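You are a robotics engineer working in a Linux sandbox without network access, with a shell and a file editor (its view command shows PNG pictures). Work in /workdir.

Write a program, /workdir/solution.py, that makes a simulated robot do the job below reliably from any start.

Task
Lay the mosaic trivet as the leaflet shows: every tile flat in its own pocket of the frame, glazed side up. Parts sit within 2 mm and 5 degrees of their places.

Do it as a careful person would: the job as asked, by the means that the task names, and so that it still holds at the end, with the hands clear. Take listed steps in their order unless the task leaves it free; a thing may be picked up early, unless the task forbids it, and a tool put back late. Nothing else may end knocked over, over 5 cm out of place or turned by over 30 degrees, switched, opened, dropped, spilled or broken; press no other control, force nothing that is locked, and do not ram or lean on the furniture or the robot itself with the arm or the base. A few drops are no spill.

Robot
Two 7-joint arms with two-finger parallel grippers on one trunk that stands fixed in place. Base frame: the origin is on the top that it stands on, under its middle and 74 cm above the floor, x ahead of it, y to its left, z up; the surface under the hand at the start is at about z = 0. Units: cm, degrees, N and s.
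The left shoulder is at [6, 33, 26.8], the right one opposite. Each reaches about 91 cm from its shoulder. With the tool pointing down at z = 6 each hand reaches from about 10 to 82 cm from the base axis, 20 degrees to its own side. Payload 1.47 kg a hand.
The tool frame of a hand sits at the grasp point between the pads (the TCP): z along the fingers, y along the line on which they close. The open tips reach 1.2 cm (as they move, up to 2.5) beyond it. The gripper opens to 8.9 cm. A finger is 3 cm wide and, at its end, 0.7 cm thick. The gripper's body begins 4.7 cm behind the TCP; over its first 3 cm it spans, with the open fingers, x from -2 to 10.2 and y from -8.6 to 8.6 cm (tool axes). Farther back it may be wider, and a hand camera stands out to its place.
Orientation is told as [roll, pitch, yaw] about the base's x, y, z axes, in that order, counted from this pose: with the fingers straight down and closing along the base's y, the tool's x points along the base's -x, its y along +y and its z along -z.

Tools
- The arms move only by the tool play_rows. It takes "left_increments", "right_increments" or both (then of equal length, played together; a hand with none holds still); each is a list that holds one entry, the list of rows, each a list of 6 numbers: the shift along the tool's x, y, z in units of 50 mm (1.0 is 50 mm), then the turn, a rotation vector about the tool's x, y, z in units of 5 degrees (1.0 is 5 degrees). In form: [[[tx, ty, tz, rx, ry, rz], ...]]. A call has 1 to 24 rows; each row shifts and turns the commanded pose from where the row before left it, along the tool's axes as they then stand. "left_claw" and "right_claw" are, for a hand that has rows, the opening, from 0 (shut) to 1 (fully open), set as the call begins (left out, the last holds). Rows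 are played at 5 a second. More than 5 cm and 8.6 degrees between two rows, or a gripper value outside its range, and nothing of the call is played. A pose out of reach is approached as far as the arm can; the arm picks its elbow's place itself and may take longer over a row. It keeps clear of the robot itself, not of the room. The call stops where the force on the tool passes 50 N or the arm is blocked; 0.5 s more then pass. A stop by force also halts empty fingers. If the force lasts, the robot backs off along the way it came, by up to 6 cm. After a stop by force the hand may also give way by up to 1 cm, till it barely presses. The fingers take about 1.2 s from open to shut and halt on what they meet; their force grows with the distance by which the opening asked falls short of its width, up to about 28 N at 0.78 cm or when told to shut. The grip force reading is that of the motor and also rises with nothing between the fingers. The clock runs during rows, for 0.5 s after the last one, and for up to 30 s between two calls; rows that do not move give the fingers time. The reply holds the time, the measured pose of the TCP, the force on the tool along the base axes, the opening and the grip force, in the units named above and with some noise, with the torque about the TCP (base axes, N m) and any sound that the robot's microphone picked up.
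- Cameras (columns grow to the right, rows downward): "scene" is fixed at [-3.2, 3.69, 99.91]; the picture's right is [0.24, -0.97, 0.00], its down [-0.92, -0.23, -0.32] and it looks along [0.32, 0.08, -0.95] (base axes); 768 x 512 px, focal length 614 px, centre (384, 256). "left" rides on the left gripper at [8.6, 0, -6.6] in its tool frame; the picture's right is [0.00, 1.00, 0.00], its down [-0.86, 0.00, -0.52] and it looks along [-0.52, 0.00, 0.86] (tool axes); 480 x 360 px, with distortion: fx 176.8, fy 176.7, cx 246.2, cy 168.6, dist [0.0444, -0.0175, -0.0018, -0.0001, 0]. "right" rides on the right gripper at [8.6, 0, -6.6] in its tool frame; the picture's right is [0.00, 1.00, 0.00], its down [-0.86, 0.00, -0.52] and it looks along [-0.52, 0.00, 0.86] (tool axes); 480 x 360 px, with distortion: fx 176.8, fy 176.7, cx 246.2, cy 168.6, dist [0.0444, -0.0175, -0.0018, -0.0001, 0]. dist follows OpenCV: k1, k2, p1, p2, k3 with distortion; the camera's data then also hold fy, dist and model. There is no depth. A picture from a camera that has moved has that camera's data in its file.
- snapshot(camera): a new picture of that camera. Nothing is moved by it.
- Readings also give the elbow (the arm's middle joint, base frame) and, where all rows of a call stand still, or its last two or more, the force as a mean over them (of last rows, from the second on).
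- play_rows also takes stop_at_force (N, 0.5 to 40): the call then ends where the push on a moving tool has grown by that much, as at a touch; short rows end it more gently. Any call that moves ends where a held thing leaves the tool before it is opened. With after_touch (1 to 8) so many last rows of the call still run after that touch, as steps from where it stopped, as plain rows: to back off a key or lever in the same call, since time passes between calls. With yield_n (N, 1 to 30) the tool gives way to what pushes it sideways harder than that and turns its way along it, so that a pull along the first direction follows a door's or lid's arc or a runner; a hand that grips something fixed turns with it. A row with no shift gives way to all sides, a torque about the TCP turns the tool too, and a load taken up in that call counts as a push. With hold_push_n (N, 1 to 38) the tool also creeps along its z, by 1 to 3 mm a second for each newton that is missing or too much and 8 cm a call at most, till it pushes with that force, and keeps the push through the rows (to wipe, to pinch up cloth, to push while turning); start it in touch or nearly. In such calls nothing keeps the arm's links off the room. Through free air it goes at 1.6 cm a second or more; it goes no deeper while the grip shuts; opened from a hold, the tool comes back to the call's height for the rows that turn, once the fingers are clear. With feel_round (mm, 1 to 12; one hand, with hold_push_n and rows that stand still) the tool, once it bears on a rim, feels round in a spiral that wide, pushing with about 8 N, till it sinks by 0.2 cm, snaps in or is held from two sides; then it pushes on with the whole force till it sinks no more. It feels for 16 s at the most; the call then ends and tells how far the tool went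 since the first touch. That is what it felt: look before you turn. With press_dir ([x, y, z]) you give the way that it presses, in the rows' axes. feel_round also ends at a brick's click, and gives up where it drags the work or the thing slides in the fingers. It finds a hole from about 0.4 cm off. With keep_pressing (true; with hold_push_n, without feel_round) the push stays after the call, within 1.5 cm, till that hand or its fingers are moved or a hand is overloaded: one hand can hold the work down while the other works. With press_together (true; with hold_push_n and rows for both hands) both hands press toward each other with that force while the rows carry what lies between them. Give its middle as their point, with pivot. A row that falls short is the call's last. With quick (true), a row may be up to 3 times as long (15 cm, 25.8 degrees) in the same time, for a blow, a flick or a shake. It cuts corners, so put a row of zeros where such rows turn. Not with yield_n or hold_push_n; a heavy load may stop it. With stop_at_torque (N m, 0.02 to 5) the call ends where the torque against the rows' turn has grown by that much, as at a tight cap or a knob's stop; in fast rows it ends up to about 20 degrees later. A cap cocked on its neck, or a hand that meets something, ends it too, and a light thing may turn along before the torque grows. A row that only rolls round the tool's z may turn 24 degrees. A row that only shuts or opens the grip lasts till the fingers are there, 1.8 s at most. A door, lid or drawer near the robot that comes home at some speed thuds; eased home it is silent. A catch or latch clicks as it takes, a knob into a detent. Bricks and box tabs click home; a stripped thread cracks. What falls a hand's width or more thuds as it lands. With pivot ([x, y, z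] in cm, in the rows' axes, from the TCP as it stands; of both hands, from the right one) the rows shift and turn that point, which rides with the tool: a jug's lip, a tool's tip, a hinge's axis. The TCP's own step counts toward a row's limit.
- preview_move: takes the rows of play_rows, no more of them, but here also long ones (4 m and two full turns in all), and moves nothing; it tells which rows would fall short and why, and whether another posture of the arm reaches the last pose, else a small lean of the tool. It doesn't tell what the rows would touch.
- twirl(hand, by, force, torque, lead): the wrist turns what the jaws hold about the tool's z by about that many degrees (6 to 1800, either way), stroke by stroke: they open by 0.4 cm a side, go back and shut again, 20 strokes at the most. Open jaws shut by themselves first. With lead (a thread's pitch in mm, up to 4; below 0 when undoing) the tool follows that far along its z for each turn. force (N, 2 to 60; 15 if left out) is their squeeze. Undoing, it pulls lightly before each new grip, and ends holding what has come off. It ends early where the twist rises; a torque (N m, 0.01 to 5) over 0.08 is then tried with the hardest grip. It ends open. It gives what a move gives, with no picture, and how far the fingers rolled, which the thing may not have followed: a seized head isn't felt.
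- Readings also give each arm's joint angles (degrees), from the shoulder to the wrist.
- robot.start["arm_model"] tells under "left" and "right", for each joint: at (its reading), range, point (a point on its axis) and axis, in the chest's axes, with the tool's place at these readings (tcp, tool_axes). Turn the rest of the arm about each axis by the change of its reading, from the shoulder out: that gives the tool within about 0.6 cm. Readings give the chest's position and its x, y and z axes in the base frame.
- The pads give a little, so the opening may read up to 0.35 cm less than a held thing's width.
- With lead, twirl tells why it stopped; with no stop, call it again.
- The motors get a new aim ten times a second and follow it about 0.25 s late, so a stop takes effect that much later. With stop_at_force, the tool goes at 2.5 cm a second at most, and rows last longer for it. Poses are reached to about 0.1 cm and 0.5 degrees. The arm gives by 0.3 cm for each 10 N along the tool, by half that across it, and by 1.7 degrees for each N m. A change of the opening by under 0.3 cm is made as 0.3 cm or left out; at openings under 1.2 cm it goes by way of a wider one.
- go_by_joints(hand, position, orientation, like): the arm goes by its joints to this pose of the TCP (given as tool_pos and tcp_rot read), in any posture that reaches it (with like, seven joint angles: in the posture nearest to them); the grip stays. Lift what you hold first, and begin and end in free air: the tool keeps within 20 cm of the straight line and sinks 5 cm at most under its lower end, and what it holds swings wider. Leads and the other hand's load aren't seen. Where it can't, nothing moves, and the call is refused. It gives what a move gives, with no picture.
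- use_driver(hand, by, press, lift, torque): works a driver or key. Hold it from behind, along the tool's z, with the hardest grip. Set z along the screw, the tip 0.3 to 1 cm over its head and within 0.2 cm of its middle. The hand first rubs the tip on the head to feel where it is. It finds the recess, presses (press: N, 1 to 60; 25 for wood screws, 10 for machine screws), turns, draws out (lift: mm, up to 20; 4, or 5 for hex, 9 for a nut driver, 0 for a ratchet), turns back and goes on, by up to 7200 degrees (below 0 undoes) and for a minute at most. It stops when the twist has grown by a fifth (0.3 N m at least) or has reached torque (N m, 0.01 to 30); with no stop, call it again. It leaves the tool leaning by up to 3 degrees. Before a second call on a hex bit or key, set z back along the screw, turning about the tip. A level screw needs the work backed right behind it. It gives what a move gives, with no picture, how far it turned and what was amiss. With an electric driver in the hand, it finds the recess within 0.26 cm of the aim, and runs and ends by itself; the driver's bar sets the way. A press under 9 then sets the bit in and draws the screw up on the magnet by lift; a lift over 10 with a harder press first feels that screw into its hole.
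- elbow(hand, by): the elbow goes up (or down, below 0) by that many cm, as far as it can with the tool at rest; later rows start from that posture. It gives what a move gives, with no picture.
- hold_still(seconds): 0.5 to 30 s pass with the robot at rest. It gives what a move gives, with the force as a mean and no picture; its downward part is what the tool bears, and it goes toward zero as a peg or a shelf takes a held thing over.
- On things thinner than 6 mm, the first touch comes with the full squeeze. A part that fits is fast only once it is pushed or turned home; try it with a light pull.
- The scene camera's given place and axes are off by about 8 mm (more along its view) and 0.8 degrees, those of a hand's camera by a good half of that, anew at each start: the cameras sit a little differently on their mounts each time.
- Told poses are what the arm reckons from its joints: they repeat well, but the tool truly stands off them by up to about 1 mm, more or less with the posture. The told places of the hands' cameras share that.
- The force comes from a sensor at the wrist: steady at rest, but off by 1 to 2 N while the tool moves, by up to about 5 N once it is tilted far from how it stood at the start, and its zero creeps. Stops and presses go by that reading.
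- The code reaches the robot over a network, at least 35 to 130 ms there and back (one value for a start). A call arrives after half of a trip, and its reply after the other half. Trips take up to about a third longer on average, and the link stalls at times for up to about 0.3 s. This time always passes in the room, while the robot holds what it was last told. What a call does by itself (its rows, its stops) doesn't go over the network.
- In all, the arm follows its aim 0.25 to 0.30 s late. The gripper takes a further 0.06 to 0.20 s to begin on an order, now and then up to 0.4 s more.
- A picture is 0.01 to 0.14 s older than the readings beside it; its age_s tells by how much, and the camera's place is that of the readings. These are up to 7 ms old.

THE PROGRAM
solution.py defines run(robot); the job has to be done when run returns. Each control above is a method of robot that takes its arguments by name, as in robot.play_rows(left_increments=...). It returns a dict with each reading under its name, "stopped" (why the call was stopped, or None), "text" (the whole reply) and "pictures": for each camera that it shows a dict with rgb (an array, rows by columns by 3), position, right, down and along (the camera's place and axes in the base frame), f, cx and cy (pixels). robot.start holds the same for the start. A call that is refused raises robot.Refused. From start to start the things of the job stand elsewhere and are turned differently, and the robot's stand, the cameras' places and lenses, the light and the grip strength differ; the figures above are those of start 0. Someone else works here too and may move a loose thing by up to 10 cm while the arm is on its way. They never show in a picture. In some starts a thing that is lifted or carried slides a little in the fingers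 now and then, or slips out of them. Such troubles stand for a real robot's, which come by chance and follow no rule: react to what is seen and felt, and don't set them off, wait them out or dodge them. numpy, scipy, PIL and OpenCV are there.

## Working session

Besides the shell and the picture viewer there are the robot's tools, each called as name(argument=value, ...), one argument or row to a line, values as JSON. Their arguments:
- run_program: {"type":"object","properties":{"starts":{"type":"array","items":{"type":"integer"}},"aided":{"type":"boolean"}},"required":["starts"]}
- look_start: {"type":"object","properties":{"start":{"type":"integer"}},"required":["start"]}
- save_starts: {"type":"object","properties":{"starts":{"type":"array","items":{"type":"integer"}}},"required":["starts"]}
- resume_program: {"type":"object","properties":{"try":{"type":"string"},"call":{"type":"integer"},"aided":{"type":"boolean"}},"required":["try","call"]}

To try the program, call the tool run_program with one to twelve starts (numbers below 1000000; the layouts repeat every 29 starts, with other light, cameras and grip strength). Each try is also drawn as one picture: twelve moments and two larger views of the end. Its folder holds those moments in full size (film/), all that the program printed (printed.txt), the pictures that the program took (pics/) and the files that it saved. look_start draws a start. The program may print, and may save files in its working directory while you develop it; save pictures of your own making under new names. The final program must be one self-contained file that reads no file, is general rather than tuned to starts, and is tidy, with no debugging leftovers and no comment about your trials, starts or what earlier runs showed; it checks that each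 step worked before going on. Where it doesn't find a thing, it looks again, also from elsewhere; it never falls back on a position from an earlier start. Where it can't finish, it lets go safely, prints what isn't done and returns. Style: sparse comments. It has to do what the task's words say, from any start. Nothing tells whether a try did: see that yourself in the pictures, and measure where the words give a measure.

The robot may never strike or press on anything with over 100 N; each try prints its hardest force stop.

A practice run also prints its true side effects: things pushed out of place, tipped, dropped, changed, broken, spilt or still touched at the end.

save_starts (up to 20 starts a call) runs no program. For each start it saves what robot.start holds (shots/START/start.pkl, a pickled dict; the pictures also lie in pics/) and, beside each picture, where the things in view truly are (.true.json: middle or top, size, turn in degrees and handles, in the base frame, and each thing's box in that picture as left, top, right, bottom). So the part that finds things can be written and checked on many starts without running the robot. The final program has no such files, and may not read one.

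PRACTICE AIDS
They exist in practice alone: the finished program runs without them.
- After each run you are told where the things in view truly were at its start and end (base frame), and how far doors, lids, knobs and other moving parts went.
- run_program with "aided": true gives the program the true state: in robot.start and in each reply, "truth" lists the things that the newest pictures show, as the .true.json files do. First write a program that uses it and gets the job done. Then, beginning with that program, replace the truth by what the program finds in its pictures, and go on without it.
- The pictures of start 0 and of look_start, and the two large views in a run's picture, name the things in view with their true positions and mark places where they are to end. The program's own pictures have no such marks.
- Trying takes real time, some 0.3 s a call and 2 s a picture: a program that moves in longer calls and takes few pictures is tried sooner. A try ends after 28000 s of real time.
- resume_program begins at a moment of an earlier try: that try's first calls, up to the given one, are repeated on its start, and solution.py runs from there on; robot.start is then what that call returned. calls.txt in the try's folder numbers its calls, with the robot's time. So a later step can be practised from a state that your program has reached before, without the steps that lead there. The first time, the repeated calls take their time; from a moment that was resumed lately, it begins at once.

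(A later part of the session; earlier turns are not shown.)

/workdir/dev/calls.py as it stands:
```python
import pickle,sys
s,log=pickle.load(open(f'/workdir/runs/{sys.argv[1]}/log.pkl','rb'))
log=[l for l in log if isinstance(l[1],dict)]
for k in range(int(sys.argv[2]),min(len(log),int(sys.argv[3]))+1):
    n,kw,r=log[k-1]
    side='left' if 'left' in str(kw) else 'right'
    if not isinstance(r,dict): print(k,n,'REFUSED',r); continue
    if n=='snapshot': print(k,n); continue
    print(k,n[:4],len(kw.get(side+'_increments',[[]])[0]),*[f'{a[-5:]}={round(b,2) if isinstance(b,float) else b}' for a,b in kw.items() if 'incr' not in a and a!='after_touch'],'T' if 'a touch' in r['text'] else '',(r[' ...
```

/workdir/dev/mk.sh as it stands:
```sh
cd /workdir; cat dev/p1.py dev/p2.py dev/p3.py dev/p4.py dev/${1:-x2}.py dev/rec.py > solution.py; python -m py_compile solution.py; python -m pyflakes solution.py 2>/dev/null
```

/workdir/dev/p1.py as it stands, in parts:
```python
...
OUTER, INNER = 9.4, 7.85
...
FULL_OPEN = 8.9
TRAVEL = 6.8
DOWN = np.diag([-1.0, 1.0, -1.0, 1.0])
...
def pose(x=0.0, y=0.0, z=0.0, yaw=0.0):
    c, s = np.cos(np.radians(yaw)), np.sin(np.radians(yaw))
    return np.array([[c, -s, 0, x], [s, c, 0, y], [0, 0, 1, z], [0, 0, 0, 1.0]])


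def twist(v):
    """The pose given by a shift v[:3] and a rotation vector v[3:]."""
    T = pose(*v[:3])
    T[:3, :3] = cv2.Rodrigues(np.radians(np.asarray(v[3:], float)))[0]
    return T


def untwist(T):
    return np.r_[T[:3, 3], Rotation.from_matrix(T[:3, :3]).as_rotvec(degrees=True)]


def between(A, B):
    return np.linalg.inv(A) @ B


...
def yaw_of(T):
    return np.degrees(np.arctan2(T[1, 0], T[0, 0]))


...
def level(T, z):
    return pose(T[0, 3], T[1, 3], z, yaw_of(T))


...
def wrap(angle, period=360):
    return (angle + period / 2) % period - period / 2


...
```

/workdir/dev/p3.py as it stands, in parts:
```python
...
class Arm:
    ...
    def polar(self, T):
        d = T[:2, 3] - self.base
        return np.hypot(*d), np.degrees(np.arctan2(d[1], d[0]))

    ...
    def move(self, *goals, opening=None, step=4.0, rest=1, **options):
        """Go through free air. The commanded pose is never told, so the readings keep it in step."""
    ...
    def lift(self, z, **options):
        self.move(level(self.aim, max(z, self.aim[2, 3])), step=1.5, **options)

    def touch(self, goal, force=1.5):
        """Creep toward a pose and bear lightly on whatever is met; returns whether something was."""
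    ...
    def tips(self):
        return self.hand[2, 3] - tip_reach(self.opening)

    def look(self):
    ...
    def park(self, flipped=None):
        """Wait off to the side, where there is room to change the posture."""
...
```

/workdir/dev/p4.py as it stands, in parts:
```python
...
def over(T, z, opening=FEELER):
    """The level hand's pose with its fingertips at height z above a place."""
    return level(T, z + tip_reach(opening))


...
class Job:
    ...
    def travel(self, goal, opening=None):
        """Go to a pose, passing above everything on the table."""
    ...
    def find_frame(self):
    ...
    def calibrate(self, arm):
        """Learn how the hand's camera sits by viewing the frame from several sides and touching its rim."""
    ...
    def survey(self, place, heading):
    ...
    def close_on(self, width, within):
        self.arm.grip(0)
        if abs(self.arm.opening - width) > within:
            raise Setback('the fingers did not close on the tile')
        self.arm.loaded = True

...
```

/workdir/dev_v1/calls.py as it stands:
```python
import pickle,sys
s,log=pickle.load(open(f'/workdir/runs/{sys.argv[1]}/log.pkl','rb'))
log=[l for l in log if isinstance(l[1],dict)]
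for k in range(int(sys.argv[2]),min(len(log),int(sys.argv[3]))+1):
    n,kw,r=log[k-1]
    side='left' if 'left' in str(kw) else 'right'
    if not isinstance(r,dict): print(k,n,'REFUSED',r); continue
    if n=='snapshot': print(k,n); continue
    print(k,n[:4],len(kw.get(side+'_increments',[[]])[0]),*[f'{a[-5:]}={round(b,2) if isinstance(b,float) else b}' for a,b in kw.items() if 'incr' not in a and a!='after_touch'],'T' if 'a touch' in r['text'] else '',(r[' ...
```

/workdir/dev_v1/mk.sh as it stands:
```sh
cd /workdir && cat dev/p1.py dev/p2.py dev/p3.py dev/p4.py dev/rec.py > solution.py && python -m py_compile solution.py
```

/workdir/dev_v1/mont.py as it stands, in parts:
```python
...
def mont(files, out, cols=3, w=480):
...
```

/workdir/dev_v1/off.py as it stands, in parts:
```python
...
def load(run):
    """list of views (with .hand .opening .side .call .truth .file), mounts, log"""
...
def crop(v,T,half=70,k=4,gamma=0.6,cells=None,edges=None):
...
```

```bash
cd /workdir; cat > dev/why.py <<'E'
import pickle,sys,numpy as np
for arg in sys.argv[1:]:
    run,k=arg.split(':'); k=int(k)
    s,log=pickle.load(open(f'/workdir/runs/{run}/log.pkl','rb'))
    log=[l for l in log if isinstance(l[1],dict)]
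    side='left' if 'left' in str(log[k-1][1]) else 'right'
    print('--',arg)
    js=[j for j in range(max(1,k-12),k+1) if log[j-1][0]!='snapshot' and side in str(log[j-1][1])][-3:]
    for j in js:
        n,kw,r=log[j-1]
        print(j,n[:5],len(kw.get(side+'_increments',[[]])[0]),np.round(r[side+'_tool_pos'],1).tolist(),round(r[side+'_tcp_rot'][2]),np.round(r[side+'_joint angles']).astype(int).tolist(),np.round(r[side+'_elbow']).tolist(),[l[l.find('row'):][:170] for l in r['text'].split('\n') if not l.startswith(('left_','right_','chest','clock')) and 'allow' not in l])
E
python dev/why.py 018_start18:57 018_start18:71 018_start14:53 018_start12:351 018_start12:613 018_start2:137 018_start2:548 018_start3:507
```

```text
-- 018_start18:57
55 go_by 0 [33.0, -65.1, 30.0] -100 [-47, -12, -2, 117, -1, 74, -129] [5.0, -33.0, 57.0] [']']
56 play_ 24 [27.9, 9.2, 22.8] -5 [-10, 4, 74, 116, -4, 63, -110] [10.0, -29.0, 56.0] [']']
57 play_ 10 [26.9, 22.9, 21.6] -1 [29, 37, 56, 84, -31, 75, -91] [21.0, -19.0, 48.0] ['row 5 (row 5: the arm would meet the other arm; short by 2.6 cm and 0.0 degrees)', ']']
-- 018_start18:71
69 play_ 24 [27.7, 6.8, 20.0] -132 [-16, -5, 76, 123, 6, 59, 8] [6.0, -28.0, 56.0] [']']
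70 play_ 24 [27.0, 21.9, 19.8] -50 [22, 43, 66, 88, -40, 76, -37] [24.0, -20.0, 47.0] ['row 14 (row 14: the arm would meet the other arm; short by 0.3 cm and 2.0 degrees)', ']']
71 play_ 3 [28.0, 22.5, 19.8] -44 [23, 45, 66, 84, -41, 78, -43] [24.0, -20.0, 46.0] [']']
-- 018_start14:53
49 play_ 7 [31.5, 5.2, 14.0] 8 [-11, 13, 70, 126, -16, 50, -119] [15.0, -30.0, 55.0] []
51 play_ 10 [28.2, -18.2, 20.0] 0 [4, -45, 26, 155, 20, 68, -165] [-12.0, -32.0, 51.0] []
53 play_ 16 [27.3, 23.2, 19.9] 3 [33, 37, 51, 84, -29, 73, -97] [21.0, -19.0, 48.0] ['row 13 (row 13: the arm would meet the other arm; short by 3.6 cm and 2.0 degrees)']
-- 018_start12:351
348 play_ 12 [35.9, 22.9, 9.3] 0 [29, 50, 47, 81, -38, 65, -98] [26.0, -18.0, 43.0] []
349 play_ 14 [32.7, -18.6, 20.2] -45 [-15, -41, 38, 149, 26, 68, -130] [-9.0, -26.0, 52.0] []
351 play_ 16 [32.8, 31.6, 19.9] -44 [-105, -68, 134, 20, 42, 98, -75] [17.0, -6.0, 34.0] ['row 14 (row 14: the arm is stretched; short by 1.5 cm and 1.0 degrees)']
-- 018_start12:613
609 play_ 11 [28.6, 4.2, 24.0] 8 [-1, -13, 56, 122, 11, 65, -139] [3.0, -29.0, 56.0] []
611 play_ 12 [32.6, -19.0, 20.1] -45 [-10, -39, 34, 150, 22, 66, -127] [-8.0, -28.0, 52.0] []
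613 play_ 17 [32.7, 31.7, 20.0] -45 [60, 66, 40, 24, -36, 95, -60] [17.0, -7.0, 35.0] ['row 15 (row 15: the arm is stretched; short by 1.3 cm and 1.0 degrees)']
-- 018_start2:137
135 play_ 5 [31.1, -12.7, 3.3] 0 [47, 56, 29, 71, 152, -60, 79] [23.0, 12.0, 39.0] []
136 play_ 13 [31.1, -12.7, 9.3] 0 [46, 52, 32, 68, 153, -67, 77] [22.0, 12.0, 41.0] []
137 play_ 20 [29.5, 29.1, 17.1] 0 [-96, 28, 123, 141, 152, -58, 45] [9.0, 44.0, 54.0] ["row 14 (row 14: the arm would meet the robot's body; short by 2.3 cm and 3.0 degrees)"]
-- 018_start2:548
544 play_ 16 [27.3, 0.2, 12.0] -35 [38, 22, 25, 109, 168, -52, 33] [17.0, 22.0, 52.0] []
546 play_ 16 [26.5, 4.4, 12.0] 55 [46, 14, 10, 118, 176, -48, 113] [14.0, 24.0, 54.0] []
548 play_ 15 [30.0, 35.4, 18.1] 25 [-96, 44, 118, 142, 139, -69, 74] [9.0, 52.0, 50.0] ["row 11 (row 11: the arm would meet the robot's body; short by 3.5 cm and 1.0 degrees)"]
-- 018_start3:507
503 play_ 18 [31.7, -6.9, 20.0] 20 [25, 43, 58, 79, 143, -77, 104] [24.0, 20.0, 46.0] []
505 play_ 12 [38.2, 16.6, 6.8] 73 [-6, 26, 43, 119, 154, -44, 126] [23.0, 31.0, 51.0] []
507 play_ 6 [35.9, 9.1, 4.6] 66 [8, 32, 41, 115, 150, -44, 133] [24.0, 27.0, 49.0] ['N', 'row 6 (left hand): the force on the tool passed its limit at 50 N (the readings are from after the stop); the commanded pose is now the measured one']
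```

```bash
cd /workdir && cat > dev/tr.py <<'E'
import pickle,sys,numpy as np
run=sys.argv[1]; x,y,rad=map(float,sys.argv[2:5])
s,log=pickle.load(open(f'/workdir/runs/{run}/log.pkl','rb'))
log=[l for l in log if isinstance(l[1],dict)]
last=None
for k in range(int(sys.argv[5]),int(sys.argv[6])+1):
    n,kw,r=log[k-1]
    t=r.get('truth') if isinstance(r,dict) else None
    if not t: continue
    t=t['things'] if isinstance(t,dict) else t
    o=[(a['name'][:-5],a['centre'],a['yaw'],a['tilt'],a['foot_top_z'])+((a['size'],) if 'tray' in a['name'] else ()) for a in t if np.hypot(a['centre'][0]-x,a['centre'][1]-y)<rad]
    if o and o!=last: print(k,o); last=o
E
python dev/tr.py 018_start2 28.2 13.5 2 80 130; python dev/calls.py 018_start2 84 88|cut -c1-150;  python dev/calls.py 018_start2 107 114|cut -c1-150; python dev/tr.py 018_start2 30 -6 2 400 587 | tail -1; echo; python dev/tr.py 018_start28 38.8 -8.5 6 130 360; python dev/calls.py 018_start28 226 234|cut -c1-150; echo;  python dev/tr.py 018_start12 35.7 23 8 338 500;python dev/calls.py 018_start12 394 403|cut -c1-150; grep -E "mount" runs/018_start*/trace.txt
```

```text
87 [('small grey', [28.2, 13.7, 2.2], 179.0, 11, [1.5, 2.9])]
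109 [('small grey', [28.2, 13.7, 2.2], 180.0, 10, [1.5, 2.9])]
110 [('small grey', [28.2, 13.7, 2.2], 180.0, 11, [1.5, 2.9])]
112 [('small grey', [28.1, 13.8, 2.3], -176.0, 6, [1.7, 2.9])]
113 [('small grey', [28.1, 13.8, 2.2], -176.0, 11, [1.5, 3.0])]
114 [('small grey', [28.1, 13.8, 2.2], -176.0, 11, [1.5, 2.9])]
115 [('small grey', [28.1, 13.9, 2.4], -176.0, 0, [1.9, 2.9])]
116 [('small grey', [28.1, 13.8, 2.2], -176.0, 11, [1.5, 3.0])]
130 [('small grey', [28.1, 13.8, 2.2], -177.0, 11, [1.5, 3.0])]
84 play 4   [35.04, 48.66, 6.78] [-0.1, -0.1, -28.2] [0.1, -0.2, -0.2] 2.35 14.0
85 play 15   [30.41, 20.14, 6.83] [0.0, 0.0, 5.7] [0.1, -0.4, -0.2] 2.35 27.8
86 snapshot
87 play 5  stopped in row 5 (left hand): the held thing left the tool; the comman [28.26, 13.43, 5.83] [-0.1, 0.2, 0.5] [-0.3, -0.3, -0.3] 0.0 22.8
88 play 3   [28.2, 13.45, 8.76] [-0.1, 0.1, 0.5] [-0.4, -0.7, -0.1] 0.0 22.6
107 play 5 _claw=0.15   [28.21, 13.59, 6.25] [0.1, 0.0, 0.1] [0.3, -0.9, -0.1] 1.32 0.0
108 play 23 force=1.5 T  [28.21, 13.55, 5.4] [0.2, 0.0, 0.1] [-0.4, -0.5, 2.8] 1.32 0.0
109 play 17   [28.24, 13.37, 5.39] [0.0, -0.1, 0.1] [1.1, -1.5, 2.9] 1.28 0.0
110 play 2   [28.17, 13.43, 5.7] [0.1, 0.0, 0.2] [-0.1, -0.4, 0.0] 1.32 0.0
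111 play 22 force=1.5 T  [28.19, 13.42, 5.39] [0.2, 0.0, 0.1] [-0.7, -0.2, 2.8] 1.32 0.1
112 play 17   [28.29, 13.37, 5.39] [0.0, -0.1, 0.2] [1.5, -1.7, 2.7] 1.28 0.0
113 play 2   [28.18, 13.46, 5.7] [0.1, 0.0, 0.2] [0.0, -0.6, -0.1] 1.32 0.1
114 play 21 force=1.5 T  [28.2, 13.43, 5.39] [0.2, 0.0, 0.1] [-0.7, -0.2, 2.9] 1.32 0.2

130 [('large white', [43.7, -10.9, 0.9], -92.0, 0, [0.4, 1.4]), ('small grey', [38.7, -8.5, 0.9], 124.0, 0, [0.4, 1.4])]
226 [('large white', [43.7, -10.9, 0.9], -92.0, 0, [0.4, 1.4]), ('small grey', [38.8, -8.5, 0.9], 124.0, 0, [0.4, 1.4])]
227 [('large white', [43.7, -10.9, 0.9], -92.0, 0, [0.4, 1.4]), ('small grey', [38.7, -8.5, 0.9], 124.0, 0, [0.4, 1.4])]
234 [('large white', [43.2, -11.2, 0.9], -92.0, 0, [0.4, 1.4]), ('small grey', [38.9, -8.4, 0.9], 125.0, 0, [0.4, 1.4])]
235 [('large white', [43.3, -11.2, 0.9], -92.0, 0, [0.4, 1.4]), ('small grey', [39.0, -8.3, 0.9], 125.0, 0, [0.4, 1.4])]
266 [('large white', [43.1, -10.7, 0.9], -93.0, 0, [0.4, 1.4]), ('small grey', [38.8, -8.0, 0.9], 125.0, 0, [0.4, 1.4])]
267 [('large white', [43.1, -10.7, 0.9], -93.0, 0, [0.4, 1.4]), ('small grey', [39.0, -8.2, 0.9], 125.0, 0, [0.4, 1.4])]
299 [('large white', [43.1, -10.9, 0.9], -96.0, 0, [0.4, 1.4]), ('small grey', [39.2, -7.9, 0.9], 125.0, 0, [0.4, 1.4])]
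301 [('large white', [43.1, -10.9, 0.9], -97.0, 0, [0.4, 1.4]), ('small grey', [39.3, -7.9, 0.9], 125.0, 0, [0.4, 1.4])]
318 [('large white', [43.0, -10.8, 0.9], -97.0, 0, [0.4, 1.4]), ('small grey', [39.2, -7.8, 0.9], 129.0, 0, [0.4, 1.4])]
343 [('large white', [43.0, -11.0, 0.9], -95.0, 0, [0.4, 1.4]), ('small grey', [39.2, -7.8, 0.9], 129.0, 0, [0.4, 1.4])]
344 [('large white', [43.0, -11.0, 0.9], -95.0, 0, [0.4, 1.4]), ('small grey', [39.3, -7.8, 4.1], 129.0, 1, [3.6, 4.6])]
345 [('large white', [43.0, -11.0, 0.9], -95.0, 0, [0.4, 1.4])]
226 play 20 force=1.5 T  [38.8, -8.57, 3.91] [0.0, -0.1, -55.0] [-0.1, 0.6, 3.7] 1.31 0.1
227 play 1   [38.78, -8.58, 4.15] [0.0, -0.2, -55.0] [0.1, 1.2, 1.1] 1.31 0.1
228 play 5 _claw=0.35   [38.77, -8.56, 4.19] [0.0, -0.2, -55.0] [0.2, 0.9, 1.2] 3.12 0.1
229 play 13 force=3 T  [38.82, -8.52, 3.85] [0.1, -0.2, -55.0] [-0.5, 0.8, 3.7] 3.12 0.1
230 play 1   [38.82, -8.53, 3.84] [0.1, -0.2, -55.0] [-0.4, 0.9, 3.7] 3.12 0.0
231 play 1   [38.87, -8.49, 3.82] [0.2, -0.3, -55.0] [-0.6, 1.4, 5.5] 3.17 0.2
232 play 1   [38.83, -8.51, 3.83] [0.3, -0.3, -55.0] [-0.3, 1.2, 5.7] 3.17 0.0
233 play 1   [38.83, -8.52, 3.83] [0.3, -0.3, -55.0] [-0.4, 1.0, 5.5] 3.17 0.1
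234 play 5 _claw=0.0   [38.81, -8.54, 3.8] [0.0, 0.0, -55.0] [-0.9, 0.8, 7.1] 0.0 21.6

338 [('large grey', [33.1, 25.6, 0.9], -86.0, 0, [0.4, 1.4]), ('oblong white', [35.3, 17.1, 1.5], 112.0, 23, [0.0, 3.0])]
342 [('large grey', [33.1, 25.6, 0.9], -86.0, 0, [0.4, 1.4]), ('oblong white', [35.3, 17.1, 1.5], 111.0, 23, [0.0, 3.0])]
343 [('large grey', [33.1, 25.6, 0.9], -86.0, 0, [0.4, 1.4]), ('oblong white', [35.4, 17.2, 5.7], 111.0, 23, [4.1, 7.2])]
344 [('large grey', [33.1, 25.6, 0.9], -86.0, 0, [0.4, 1.4]), ('oblong white', [35.8, 22.9, 5.7], -178.0, 22, [4.2, 7.2])]
345 [('large grey', [33.1, 25.6, 0.9], -86.0, 0, [0.4, 1.4]), ('oblong white', [35.7, 22.9, 2.2], -178.0, 22, [0.7, 3.7])]
346 [('large grey', [33.1, 25.6, 0.9], -86.0, 0, [0.4, 1.4]), ('oblong white', [35.8, 22.9, 1.9], -178.0, 22, [0.4, 3.4])]
347 [('large grey', [33.1, 25.7, 0.9], -86.0, 0, [0.4, 1.4]), ('oblong white', [35.6, 22.4, 1.4], -176.0, 31, [0.4, 2.4])]
375 [('large grey', [33.1, 25.7, 0.9], -86.0, 0, [0.4, 1.4]), ('oblong white', [35.6, 22.4, 1.4], -176.0, 31, [0.4, 2.4]), ('oblong white', [32.9, 20.7, 4.2], 128.0, 0, [3.7, 4.7])]
376 [('large grey', [33.1, 25.7, 0.9], -86.0, 0, [0.4, 1.4]), ('oblong white', [35.6, 22.4, 1.4], -176.0, 31, [0.4, 2.4])]
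394 [('large grey', [33.1, 25.7, 0.9], -86.0, 0, [0.4, 1.4]), ('oblong white', [35.7, 22.0, 0.9], -176.0, 0, [0.4, 1.4])]
403 [('large grey', [33.1, 26.3, 0.9], -85.0, 0, [0.4, 1.4]), ('oblong white', [35.7, 22.9, 0.9], -175.0, 0, [0.4, 1.4])]
404 [('large grey', [33.1, 26.4, 0.9], -85.0, 0, [0.4, 1.4]), ('oblong white', [35.7, 23.0, 0.9], -175.0, 0, [0.4, 1.4])]
405 [('large grey', [33.1, 26.5, 0.9], -85.0, 0, [0.4, 1.4]), ('oblong white', [35.7, 23.1, 0.9], -175.0, 0, [0.4, 1.4])]
440 [('large grey', [34.3, 26.6, 0.9], -84.0, 0, [0.4, 1.4]), ('oblong white', [36.4, 23.1, 0.9], -175.0, 0, [0.4, 1.4])]
441 [('large grey', [34.3, 26.6, 0.9], -84.0, 0, [0.4, 1.4]), ('oblong white', [36.5, 23.1, 0.9], -175.0, 0, [0.4, 1.4])]
442 [('large grey', [34.3, 26.6, 0.9], -84.0, 0, [0.4, 1.4]), ('oblong white', [36.6, 23.1, 0.9], -175.0, 0, [0.4, 1.4])]
472 [('large grey', [34.4, 26.0, 0.9], -84.0, 0, [0.4, 1.4]), ('oblong white', [36.7, 22.3, 0.9], -174.0, 0, [0.4, 1.4])]
473 [('large grey', [34.4, 26.1, 0.9], -84.0, 0, [0.4, 1.4]), ('oblong white', [36.7, 22.1, 0.9], -174.0, 0, [0.4, 1.4])]
474 [('large grey', [34.4, 26.2, 0.9], -84.0, 0, [0.4, 1.4]), ('oblong white', [36.7, 22.0, 0.9], -174.0, 0, [0.4, 1.4])]
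394 play 5   [35.57, 22.37, 4.55] [0.2, 0.0, -175.4] [-0.6, -0.7, 0.6] 1.24 0.1
395 play 20 force=1.5 T  [35.55, 22.37, 3.93] [0.1, 0.0, -175.4] [-1.2, -0.7, 3.6] 1.24 0.1
396 play 1   [35.54, 22.31, 4.15] [0.1, 0.0, -175.8] [-0.6, -1.0, 0.6] 1.24 0.2
397 play 5 _claw=0.35   [35.54, 22.3, 4.15] [0.1, 0.0, -175.9] [-0.5, -1.0, 0.6] 3.04 0.1
398 play 12 force=3 T  [35.6, 22.34, 3.87] [0.1, 0.0, -175.9] [-0.3, -1.9, 3.0] 3.04 0.0
399 play 1   [35.6, 22.34, 3.87] [0.1, 0.0, -175.9] [-0.3, -1.9, 3.1] 3.04 0.1
400 play 1   [35.61, 22.3, 3.87] [0.0, 0.1, -175.8] [-0.1, -1.3, 5.6] 3.04 0.2
401 play 1   [35.61, 22.29, 3.87] [0.0, 0.1, -175.8] [-0.3, -1.4, 5.7] 3.04 0.2
402 play 1   [35.61, 22.29, 3.87] [0.0, 0.1, -175.8] [-0.2, -1.4, 5.8] 3.04 0.2
403 play 5 _claw=0.0   [35.66, 22.27, 3.84] [0.1, 0.1, -175.8] [-0.2, -1.7, 6.6] 0.0 22.1
runs/018_start12/trace.txt:[25] mount [ -9.08    0.004   6.691 109.658 110.095  30.638] [34.516  4.983  2.1    0.     0.    -0.112] rise 0.020000000000000018
runs/018_start12/trace.txt:[49] mount [ -8.498  -0.159   5.761 109.687 109.843  30.47 ] [34.521  5.011  2.1    0.     0.    -0.045] rise -0.028769230769230436
runs/018_start14/trace.txt:[25] mount [ -8.433  -0.084   6.498 109.971 110.062  30.624] [29.474  5.012  2.1    0.     0.     0.054] rise -0.008153846153846178
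runs/018_start14/trace.txt:[50] mount [ -8.403  -0.415   6.28  110.591 110.16   30.214] [29.503  4.995  2.1    0.     0.     0.327] rise -0.008153846153846178
runs/018_start18/trace.txt:[25] mount [ -8.266   0.341   6.63  109.617 109.531  30.766] [29.468 10.068  2.1    0.     0.     0.223] rise -0.008769230769230862
runs/018_start18/trace.txt:[49] mount [ -9.091   0.019   6.573 110.044 110.006  30.382] [29.479 10.02   2.1    0.     0.     0.262] rise 0.013692307692307892
runs/018_start2/trace.txt:[26] mount [ -8.873  -0.133   6.842 109.682 109.636  29.909] [29.486 20.013  2.1    0.     0.     0.224] rise 0.010000000000000231
runs/018_start2/trace.txt:[48] mount [ -8.736  -0.128   6.233 109.76  109.943  29.817] [29.486 20.007  2.1    0.     0.     0.435] rise 0.020000000000000018
runs/018_start21/trace.txt:[25] mount [ -8.928  -0.136   6.887 109.635 109.656  29.866] [34.509 10.078  2.1    0.     0.     0.193] rise 0.040615384615384276
runs/018_start21/trace.txt:[49] mount [ -8.979   0.069   7.381 109.687 109.983  30.433] [34.483 10.029  2.1    0.     0.     0.071] rise 0.010615384615384915
runs/018_start28/trace.txt:[25] mount [ -8.9    -0.471   7.287 109.737 110.185  30.606] [36.526  9.889  2.1    0.     0.    -4.84 ] rise 0.021230769230769386
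runs/018_start28/trace.txt:[49] mount [ -8.359  -0.306   7.178 108.898 110.027  30.821] [36.48  10.041  2.1    0.     0.    -4.606] rise 0.010000000000000231
runs/018_start3/trace.txt:[25] mount [ -8.352   0.118   5.674 109.768 110.063  30.617] [34.513 20.029  2.1    0.     0.     0.179] rise 0.023076923076922995
runs/018_start3/trace.txt:[46] mount [ -8.105  -0.052   6.476 109.553 109.664  30.561] [34.474 20.009  2.1    0.     0.     0.175] rise 0.02184615384615407
runs/018_start4/trace.txt:[26] mount [ -7.684   0.083   5.526 109.345 110.16   30.007] [29.48  20.048  2.1    0.     0.     0.428] rise -0.010000000000000231
runs/018_start4/trace.txt:[48] mount [ -8.954  -0.019   7.195 109.454 110.153  29.928] [29.495 20.012  2.1    0.     0.     0.26 ] rise 0.020000000000000018
```

```bash
cd /workdir && for s in 14 28; do grep -B8 "does not go into" runs/018_start$s/trace.txt | grep -vE "frame|look"| cut -c1-150; done; grep -B2 -E "nothing was felt|not clear to see" runs/018_start*/trace.txt | cut -c14-200; grep -B2 "does not lie flat" runs/018_start21/trace.txt;  python dev/calls.py 018_start21 370 373|cut -c1-150; python dev/calls.py 018_start28 460 463|cut -c1-150; python dev/tr.py 018_start28 42.7 28.3 6 440 470; cat runs/018_start*/trace.txt | grep hold | python -c "
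import sys,re,numpy as np
for l in sys.stdin:
    v=[float(x) for x in re.findall(r' (-?[\d.]+)±',l)]
    if len(v)<2 or max(map(abs,v))>2: print(l.strip())
" | head -70
```

```text
[264]   top 1.39 held [-0.027 -0.029  0.532] 4.96
[267]   hold stand 4.96 ['12 -0.92±0.10', '12 0.06±0.19', '12 1.22±0.07']
[269]   peck [0.11 0.03 0.58] 2.2
[271]   peck [0.03 0.05 0.56] 2.4
[273]   peck [0.01 0.03 0.56] 2.4
[275]   peck [ 0.05 -0.01  0.6 ] 2.1
[275] Setback: the tile does not go into its pocket
--
[417]   top 1.42 held [-0.009 -0.003  0.522] 4.96
[420]   hold stand 4.96 ['12 -0.87±0.65', '7 -1.15±0.32', '12 0.65±0.20']
[422]   peck [ 0.009 -0.09   0.56 ] 3.8
[424]   peck [ 0.009 -0.     0.58 ] 3.1
[426]   peck [-0.001 -0.04   0.55 ] 3.5
[428]   peck [-0.021 -0.05   0.58 ] 3.5
[428] Setback: the tile does not go into its pocket
--
[498]   top 1.41 held [ 0.058 -0.047  0.493] 4.96
[501]   hold stand 4.96 ['12 -0.29±0.99', '10 -0.50±0.51', '12 1.34±0.16']
[503]   peck [ 0.059 -0.012  0.531] 3.6
[505]   peck [ 0.049 -0.002  0.541] 3.7
[507]   peck [0.029 0.018 0.531] 3.6
[509]   peck [0.009 0.038 0.551] 3.7
[509] Setback: the tile does not go into its pocket
[514]   top 1.41 held [-0.04   0.019  0.523] 4.96
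[517]   hold stand 4.96 ['12 -0.08±0.29', '7 0.73±0.34', '12 0.86±0.42']
[519]   peck [0.014 0.002 0.552] 3.2
[521]   peck [ 0.024 -0.007  0.552] 2.9
[523]   peck [ 0.014 -0.008  0.562] 2.9
[525]   peck [-0.004 -0.03   0.562] 3.1
[525] Setback: the tile does not go into its pocket
--
[635]   top 1.38 held [0.012 0.072 0.5  ] 4.96
[639]   hold stand 4.96 ['12 0.95±0.14', '9 1.41±2.34', '12 2.77±2.19']
[641]   peck [0.005 0.021 0.54 ] 4.0
[643]   peck [0.006 0.011 0.55 ] 4.1
[645]   peck [-0.005  0.02   0.55 ] 4.1
[647]   peck [0.023 0.043 0.55 ] 3.9
[647] Setback: the tile does not go into its pocket
t12/trace.txt-[605] PLAN right False (2, 2) grey [34.484 26.182] [-2.6  2.6] 0 0 0.36 7.0
t12/trace.txt-[607]   look [34.528 26.153  5.996] 0.46 grey 0.94 0.74 3.2
t12/trace.txt:[607] Setback: the tile is not clear to see

t28/trace.txt-[457] PLAN left True (2, 1) white [42.901 28.261] [5.2 1.3] 180 0 0.36 7.0
t28/trace.txt-[460]   look [42.719 28.161 96.456] 1.0 white 1.26 1.28 12.6
t28/trace.txt:[462] Setback: nothing was felt where a surface was seen
[368] PLAN right False (2, 2) white [42.708 -8.141] [ 2.6 -5.2] 180 0 0.36 7.0
[370]   look [42.721 -8.344 94.383] 1.0 white 1.36 1.48 14.6
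[372] Setback: the tile does not lie flat
370 snapshot
371 play 5   [42.63, -8.34, 4.14] [0.0, 0.1, -85.7] [-0.4, -0.1, 0.0] 1.24 0.1
372 play 20 force=1.5 T  [42.71, -8.32, 3.9] [0.0, 0.0, -85.7] [-0.9, -0.5, 2.8] 1.24 0.3
373 play 5 _claw=0.2   [42.77, -8.3, 3.9] [0.0, 0.0, -85.7] [0.2, -0.1, 2.5] 1.77 0.2
460 snapshot
461 play 5   [42.63, 28.17, 4.5] [-0.2, 0.2, -83.9] [-1.1, -0.3, 0.4] 1.25 0.0
462 play 20 force=1.5   [42.64, 28.1, 3.52] [-0.2, 0.2, -83.9] [-1.4, -0.2, 0.5] 1.25 0.1
463 play 5 _claw=0.2   [42.64, 28.1, 3.52] [-0.2, 0.2, -83.9] [-1.2, -0.2, 0.6] 1.76 0.0
440 [('oblong white', [42.7, 28.3, 0.9], -84.0, 0, [0.4, 1.4])]
462 [('oblong white', [44.2, 33.1, 0.9], -86.0, 0, [0.4, 1.4])]
[64]   hold stand 2.35 ['12 0.66±0.03', '12 1.28±0.14', '11 2.89±0.09']
[139]   hold stand 2.35 ['12 0.37±0.05', '12 0.86±0.09', '11 2.61±0.03']
[490]   hold stand 4.96 ['10 2.22±2.78', '12 -3.83±3.08', '12 3.76±3.47']
[211]   hold stand 2.37 ['12 -1.98±0.05', '11 -2.13±2.77', '12 -0.52±0.72']
[256]   hold stand 2.37 ['12 -1.44±0.03', '12 7.13±0.03', '12 -0.07±0.10']
[281]   hold stand 2.37 ['12 -1.04±0.02', '12 7.69±0.03', '12 -0.02±0.05']
[299]   hold stand 2.37 ['12 -0.77±0.06', '9 7.78±3.39', '12 0.02±0.04']
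[639]   hold stand 4.96 ['12 0.95±0.14', '9 1.41±2.34', '12 2.77±2.19']
[135]   hold stand 2.37 ['12 1.45±0.11', '12 2.14±0.29', '12 3.87±2.26']
[331]   hold stand 2.37 ['12 -0.84±0.25', '11 7.32±2.57', '12 1.22±0.14']
```

```bash
cd /workdir && python - <<'E'
import sys; sys.path.insert(0,'dev')
from off import *
seen=set()
for s in (2,3,4,12,14,21,28):
    st,log=pickle.load(open(f'runs/018_start{s}/log.pkl','rb'))
    for e in [e for e in log if e[0]=='stray'][:4]:
        print(s,[(T[:2,3].round(1).tolist(),round(wrap(yaw_of(T),90)),h.round(1).tolist()) for T,h in sorted(e[2][3],key=lambda t:t[0][1,3])])
    for e in log:
        if isinstance(e[2],dict) and e[2].get('truth'):
            t=e[2]['truth']; t=t['things'] if isinstance(t,dict) else t
            for a in t:
                if ('tray' in a['name'] or 'leaf' in a['name']) and (s,a['name']) not in seen: seen.add((s,a['name'])); print('   ',a['name'],a['centre'],a['size'])
views,mounts,log=load('018_start3')
vs=[v for v in views if 158<v.call<=165]
mont([crop(v,pose(35.9,9,1),60,4,0.8) for v in vs]+[crop(v,pose(34.5,26.1,1.4),100,3,0.8) for v in load('018_start12')[0] if v.call==607],'v/a.png',2,560)
E
```

```text
2 [([30.6, -5.7], 4, [13.2, 13.3]), ([29.7, 46.0], 0, [13.2, 13.4])]
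2 [([30.6, -5.7], 4, [13.2, 13.3]), ([29.7, 46.0], 0, [13.2, 13.4])]
2 [([30.6, -5.4], 4, [13.2, 13.2]), ([29.8, 46.2], 0, [13.4, 13.4])]
2 [([30.3, -5.7], 4, [13.2, 13.2]), ([29.8, 45.9], 0, [13.2, 13.2])]
3 [([34.1, -6.2], -7, [13.2, 13.2]), ([34.8, 46.1], 0, [13.3, 13.2])]
3 [([34.5, -5.9], -7, [13.2, 13.2]), ([34.8, 46.1], 0, [13.2, 13.2])]
3 [([34.5, -5.8], -7, [13.3, 13.2]), ([35.0, 46.1], 0, [13.2, 13.4])]
3 [([32.2, -5.8], -5, [13.5, 11.2]), ([34.8, 46.0], 0, [13.4, 13.4])]
4 [([29.9, -7.7], 0, [13.4, 13.4]), ([29.7, 46.0], 0, [13.3, 13.2])]
4 [([30.0, -7.6], 0, [13.3, 13.3]), ([29.9, 46.0], 0, [13.2, 13.4])]
4 [([30.0, -7.6], 0, [13.2, 13.2]), ([29.9, 46.1], 0, [13.3, 13.2])]
4 [([29.9, -7.9], 0, [13.2, 13.4]), ([29.9, 45.8], 0, [13.2, 13.2])]
12 [([34.9, -20.8], 0, [13.4, 13.5]), ([34.9, 30.9], 0, [13.3, 13.2])]
12 [([34.9, -21.0], 0, [13.4, 13.5]), ([34.9, 30.9], 0, [13.2, 13.2])]
12 [([34.6, -21.0], 0, [13.2, 13.2]), ([34.7, 30.9], 0, [13.2, 13.4])]
12 [([34.8, -21.0], 0, [13.2, 13.4]), ([34.7, 31.1], 0, [13.2, 13.4])]
14 [([30.3, -20.6], -2, [13.2, 13.2]), ([30.0, 31.0], 0, [13.2, 13.4])]
14 [([30.6, -20.4], -2, [13.2, 13.0]), ([30.0, 31.1], 0, [13.2, 13.3])]
14 [([30.6, -20.9], -2, [13.4, 13.2]), ([29.8, 30.7], 0, [13.4, 13.4])]
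21 [([34.8, -15.8], 0, [13.2, 13.2]), ([34.9, 36.2], 0, [13.3, 13.3])]
21 [([31.8, -15.8], 0, [13.2, 10.2]), ([34.8, 36.1], 0, [13.4, 13.4])]
21 [([34.8, -15.8], 0, [13.2, 13.2]), ([34.9, 36.2], 0, [13.4, 13.4])]
28 [([34.8, -17.7], -7, [13.4, 13.4]), ([34.8, 35.9], 0, [13.2, 13.2])]
28 [([35.0, -17.6], -7, [13.4, 13.4]), ([34.8, 35.9], 0, [13.2, 13.2])]
28 [([35.1, -17.6], -7, [13.4, 13.2]), ([34.9, 35.9], 0, [13.2, 13.4])]
28 [([35.1, -17.8], -7, [13.4, 13.2]), ([34.9, 35.8], 0, [13.2, 13.3])]
```

View /workdir/v/a.png

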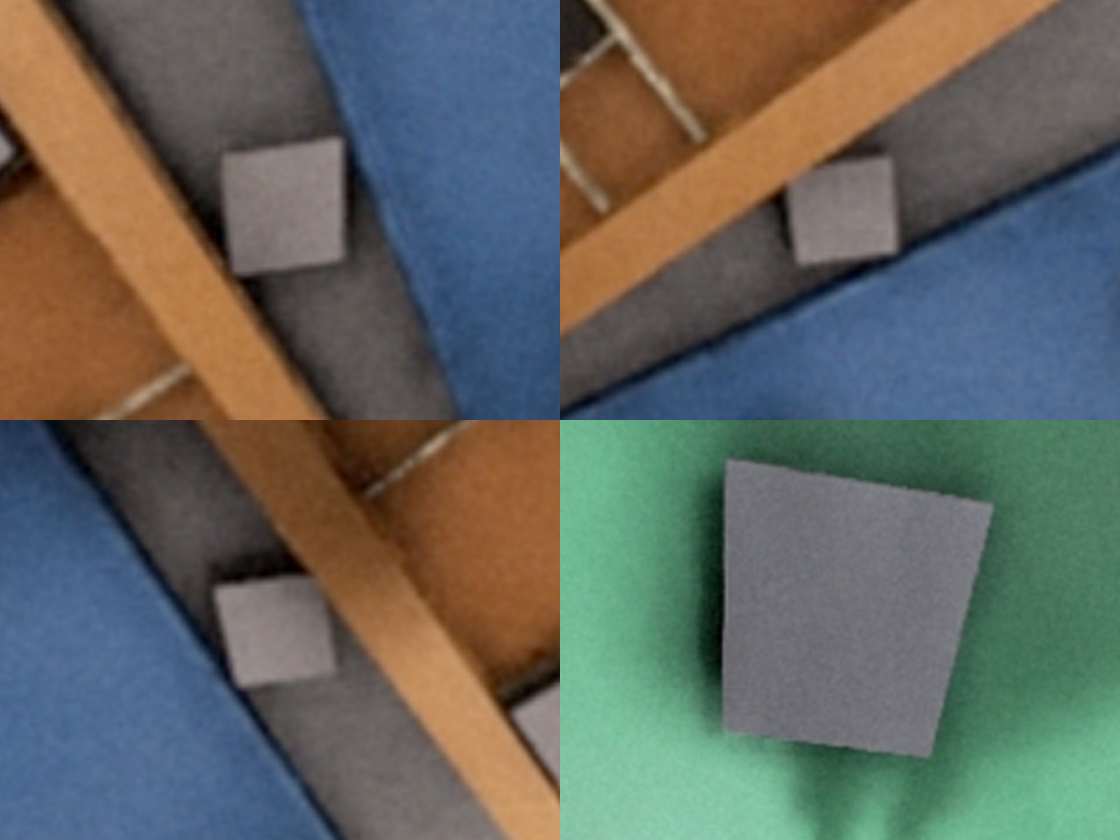

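```bash
cd /workdir && cat > dev/x3.py <<'E'

def FAULT(job): return np.eye(4)
def run(robot):
    job = Job(robot)
    job.find_frame()
    mode = 0 if job.frame[1,3] > 17 else 1 if job.frame[1,3] > 7 else 2
    arm = job.arm
    if mode == 0:
        for bearing in (20, -40):
          for z in (3.5, 6.8, 9, 12, 20):
            out = []
            for turn in (-140, -100, -70, -35, 0, 35, 70, 100, 140):
                P = lambda r, zz=z: pose(*arm.base, zz, bearing) @ pose(r, 0, 0, turn)
                if turn == -140:
                    arm.park(True); arm.move(pose(*arm.base, 12, bearing) @ pose(32))
                path = [arm.aim, P(32, 12), P(28)] + [P(r) for r in np.arange(27, 11, -0.75)]
                rows = [(untwist(DOWN @ between(a, b) @ DOWN) / 5).round(6).tolist() for a, b in zip(path, path[1:])]
                t = robot.preview_move(left_increments=[rows])['text']
                import re
                m = re.search(r'row (\d+): ([^;]*)', t)
                out.append((turn, round(arm.polar(path[int(m[1])])[0], 1), m[2][-9:]) if m else (turn, t[:20]))
            print('lim', bearing, z, out)
        return
    job.calibrate(arm)
    job.leaflet = pose(*job.frame[:2, 3]) @ pose(16)
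    if mode == 1:
        for yaw, sign in ((0, 1), (90, 1)):
            res = []
            for d in np.arange(0.9, 2.15, 0.1):
                H = job.frame @ pose(-OUTER - d, 0, 0, yaw)
                arm.move(over(arm.aim, 2.6), over(H, 2.6))
                arm.touch(over(H, 1.5)) or arm.touch(over(H, 0.3))
                res.append('%.2f:%.2f' % (-between(job.frame, arm.hand)[0, 3] - OUTER, arm.tips()))
                if arm.tips() < 0.4: break
            print('foot', yaw, arm.opening, *res)
            arm.lift(TRAVEL); arm.move(level(job.frame @ pose(-OUTER - 1, 0, 0, 90), TRAVEL))
        res = []
        for d in np.arange(0.9, 2.15, 0.1):
            H = job.frame @ pose(0, -OUTER - d, 0, -90)
            if not res: arm.move(level(H, TRAVEL))
            arm.move(over(arm.aim, 2.6), over(H, 2.6))
            arm.touch(over(H, 1.5)) or arm.touch(over(H, 0.3))
            res.append('%.2f:%.2f' % (-between(job.frame, arm.hand)[1, 3] - OUTER, arm.tips()))
        print('foot gap', *res)
        arm.lift(TRAVEL)
        return
    job.survey(max(job.trays, key=lambda t: t[0][1, 3])[0], 0)
    tile = min([t for t in job.tiles if t.cells == (1, 1) and t.shade == 'white'], key=lambda t: t.pose[0, 3])
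    H = pose(*tile.pose[:3, 3], wrap(yaw_of(tile.pose), 90))
    job.travel(over(H, 1.9), 3.2)
    arm.touch(over(H, 0.9)); job.close_on(2.4, .3); arm.lift(12)
    arm.move(pose(40, 15, 16, -90))
    arm.move(pose(40, 15, 16, -90) @ twist([0, 0, 0, 0, -50, 0]))
    print('lean', untwist(arm.hand), arm.joints)
    other = job.arms[1]
    other.park(False)
    other.move(pose(40, -12, 20, 90), pose(40, -8, 8, 90) @ twist([0, 0, 0, 0, -25, 0]), opening=FULL_OPEN)
    other.look()
    with suppress(Setback): arm.move(pose(40, 15, 16, -90) @ twist([0, 0, 0, 0, -75, 0]))
    other.look()
E
bash dev/mk.sh x3
```

```text
(no output)
```

run_program(
  starts=[2,18,14],
  aided=true,
)

```text
start 2: the program ran to its end; ended at 124 s after 130 calls; force stops 0; side effects: none; picture: runs/019_start2/film.png
truly, at the start (base frame, cm): trivet frame middle [31.0, 20.0, 1.1], turned -90.0 degrees; large black tile middle [39.8, 55.8, 0.9], turned -93.0 degrees; large white tile middle [38.0, 2.4, 0.9], turned -83.0 degrees; large grey tile middle [22.3, 38.3, 0.9], turned -88.0 degrees; large black tile middle [23.4, -13.8, 0.9], turned 10.0 degrees; oblong white tile middle [37.7, 38.3, 0.9], turned -84.0 degrees; oblong black tile middle [38.8, -11.4, 0.9], turned 19.0 degrees; oblong white tile middle [28.8, 44.5, 0.9], turned -124.0 degrees; oblong black tile middle [28.3, -3.2, 0.9], turned 2.0 degrees; oblong white tile middle [22.3, 53.7, 0.9], turned -94.0 degrees; oblong grey tile middle [22.7, 1.6, 0.9], turned -4.0 degrees; small grey tile middle [35.0, 48.7, 0.9], turned 152.0 degrees; small grey tile middle [35.8, -16.3, 0.9], turned 59.0 degrees; small white tile middle [32.6, 56.5, 0.9], turned 94.0 degrees; small grey tile middle [30.3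, 2.0, 0.9], turned -94.0 degrees; small black tile middle [30.0, 38.3, 0.9], turned -86.0 degrees
truly, at the end (base frame, cm): trivet frame middle [31.0, 20.0, 1.1], turned -90.0 degrees; large black tile middle [39.8, 55.8, 0.9], turned -93.0 degrees; large white tile middle [38.0, 2.4, 0.9], turned -83.0 degrees; large grey tile middle [22.3, 38.3, 0.9], turned -88.0 degrees; large black tile middle [23.4, -13.8, 0.9], turned 10.0 degrees; oblong white tile middle [37.7, 38.3, 0.9], turned -84.0 degrees; oblong black tile middle [38.8, -11.4, 0.9], turned 19.0 degrees; oblong white tile middle [28.8, 44.5, 0.9], turned -124.0 degrees; oblong black tile middle [28.3, -3.2, 0.9], turned 2.0 degrees; oblong white tile middle [22.3, 53.7, 0.9], turned -94.0 degrees; oblong grey tile middle [22.7, 1.6, 0.9], turned -4.0 degrees; small grey tile middle [35.0, 48.7, 0.9], turned 152.0 degrees; small grey tile middle [35.8, -16.3, 0.9], turned 59.0 degrees; small white tile middle [32.6, 56.5, 0.9], turned 94.0 degrees; small grey tile middle [30.3, 2.0, 0.9], turned -94.0 degrees; small black tile middle [30.0, 38.3, 0.9], turned -86.0 degrees

start 18: the program ran to its end; ended at 520 s after 148 calls; force stops 0; side effects: none; picture: runs/019_start18/film.png
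truly, at the start (base frame, cm): trivet frame middle [31.0, 10.0, 1.1], turned -90.0 degrees; large black tile middle [37.7, 43.7, 0.9], turned -4.0 degrees; large white tile middle [37.7, -8.3, 0.9], turned -86.0 degrees; large grey tile middle [22.3, 28.3, 0.9], turned -88.0 degrees; large black tile middle [23.1, -25.3, 0.9], turned 5.0 degrees; oblong white tile middle [37.7, 28.3, 0.9], turned -84.0 degrees; oblong black tile middle [37.4, -26.9, 0.9], turned -10.0 degrees; oblong white tile middle [32.0, 35.0, 0.9], turned 25.0 degrees; oblong black tile middle [30.0, -16.0, 0.9], turned -96.0 degrees; oblong white tile middle [22.3, 43.7, 0.9], turned -94.0 degrees; oblong grey tile middle [22.3, -8.3, 0.9], turned -7.0 degrees; small grey tile middle [37.7, 36.0, 0.9], turned -83.0 degrees; small grey tile middle [40.6, -15.5, 0.9], turned 111.0 degrees; small white tile middle [29.7, 46.5, 0.9], turned -180.0 degrees; small grey tile middle [30.0, -8.3, 0.9], turned -97.0 degrees; small black tile middle [30.0, 28.3, 0.9], turned -86.0 degrees
truly, at the end (base frame, cm): trivet frame middle [31.0, 10.0, 1.1], turned -90.0 degrees; large black tile middle [37.7, 43.7, 0.9], turned -4.0 degrees; large white tile middle [37.7, -8.3, 0.9], turned -86.0 degrees; large grey tile middle [22.3, 28.3, 0.9], turned -88.0 degrees; large black tile middle [23.1, -25.3, 0.9], turned 5.0 degrees; oblong white tile middle [37.7, 28.3, 0.9], turned -84.0 degrees; oblong black tile middle [37.4, -26.9, 0.9], turned -10.0 degrees; oblong white tile middle [32.0, 35.0, 0.9], turned 25.0 degrees; oblong black tile middle [30.0, -16.0, 0.9], turned -96.0 degrees; oblong white tile middle [22.3, 43.7, 0.9], turned -94.0 degrees; oblong grey tile middle [22.3, -8.3, 0.9],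 turned -7.0 degrees; small grey tile middle [37.7, 36.0, 0.9], turned -83.0 degrees; small grey tile middle [40.6, -15.5, 0.9], turned 111.0 degrees; small white tile middle [29.7, 46.5, 0.9], turned -180.0 degrees; small grey tile middle [30.0, -8.3, 0.9], turned -97.0 degrees; small black tile middle [30.0, 28.3, 0.9], turned -86.0 degrees

start 14: the program crashed; ended at 57 s after 25 calls; force stops 0; side effects: none; picture: runs/019_start14/film.png
truly, at the start (base frame, cm): trivet frame middle [31.0, 5.0, 1.1], turned -90.0 degrees; large black tile middle [37.7, 38.7, 0.9], turned -4.0 degrees; large white tile middle [38.6, -13.2, 0.9], turned -87.0 degrees; large grey tile middle [22.3, 23.3, 0.9], turned -88.0 degrees; large black tile middle [22.8, -28.1, 0.9], turned 5.0 degrees; oblong white tile middle [37.7, 23.3, 0.9], turned -84.0 degrees; oblong black tile middle [38.1, -28.6, 0.9], turned -98.0 degrees; oblong white tile middle [31.4, 28.3, 0.9], turned -169.0 degrees; oblong black tile middle [33.5, -22.3, 0.9], turned 19.0 degrees; oblong white tile middle [22.1, 40.8, 0.9], turned 62.0 degrees; oblong grey tile middle [23.2, -12.7, 0.9], turned -9.0 degrees; small grey tile middle [37.7, 31.0, 0.9], turned -83.0 degrees; small grey tile middle [40.3, -19.0, 0.9], turned 106.0 degrees; small white tile middle [30.0, 38.7, 0.9], turned -5.0 degrees; small grey tile middle [30.9, -12.9, 0.9], turned -98.0 degrees; small black tile middle [30.0, 23.3, 0.9], turned -86.0 degrees
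truly, at the end (base frame, cm): trivet frame middle [31.0, 5.0, 1.1], turned -90.0 degrees; large black tile middle [37.7, 38.7, 0.9], turned -4.0 degrees; large white tile middle [38.6, -13.2, 0.9], turned -87.0 degrees; large grey tile middle [22.3, 23.3, 0.9], turned -88.0 degrees; large black tile middle [22.8, -28.1, 0.9], turned 5.0 degrees; oblong white tile middle [37.7, 23.3, 0.9], turned -84.0 degrees; oblong black tile middle [38.1, -28.6, 0.9], turned -98.0 degrees; oblong white tile middle [31.4, 28.3, 0.9], turned -169.0 degrees; oblong black tile middle [33.5, -22.3, 0.9], turned 19.0 degrees; oblong grey tile middle [23.2, -12.7, 0.9], turned -9.0 degrees; small grey tile middle [37.7, 31.0, 0.9], turned -83.0 degrees; small grey tile middle [40.3, -19.0, 0.9], turned 106.0 degrees; small white tile middle [30.0, 38.7, 0.9], turned -5.0 degrees; small grey tile middle [30.9, -12.9, 0.9], turned -98.0 degrees; small black tile middle [30.0, 23.3, 0.9], turned -86.0 degrees; small grey tile middle [30.4, -28.3, 0.9], turned -6.0 degrees
Traceback (most recent call last):
  File "solution.py", line 1260, in run
    _run(Proxy())
    ~~~~^^^^^^^^^
  File "solution.py", line 1211, in run
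    job.survey(max(job.trays, key=lambda t: t[0][1, 3])[0], 0)
    ~~~~~~~~~~^^^^^^^^^^^^^^^^^^^^^^^^^^^^^^^^^^^^^^^^^^^^^^^^
  File "solution.py", line 851, in survey
    self.visit(facing(place, 20, -3, heading), opening=FULL_OPEN)
    ~~~~~~~~~~^^^^^^^^^^^^^^^^^^^^^^^^^^^^^^^^^^^^^^^^^^^^^^^^^^^
  File "solution.py", line 769, in visit
    self.travel(goal, opening)
    ~~~~~~~~~~~^^^^^^^^^^^^^^^
  File "solution.py", line 757, in travel
    arm.move(up, across, opening=opening, rest=2)
    ~~~~~~~~^^^^^^^^^^^^^^^^^^^^^^^^^^^^^^^^^^^^^
  File "solution.py", line 591, in move
    raise FellShort(f'the {self.side} arm fell short')
<run_path>.FellShort: the left arm fell short
```

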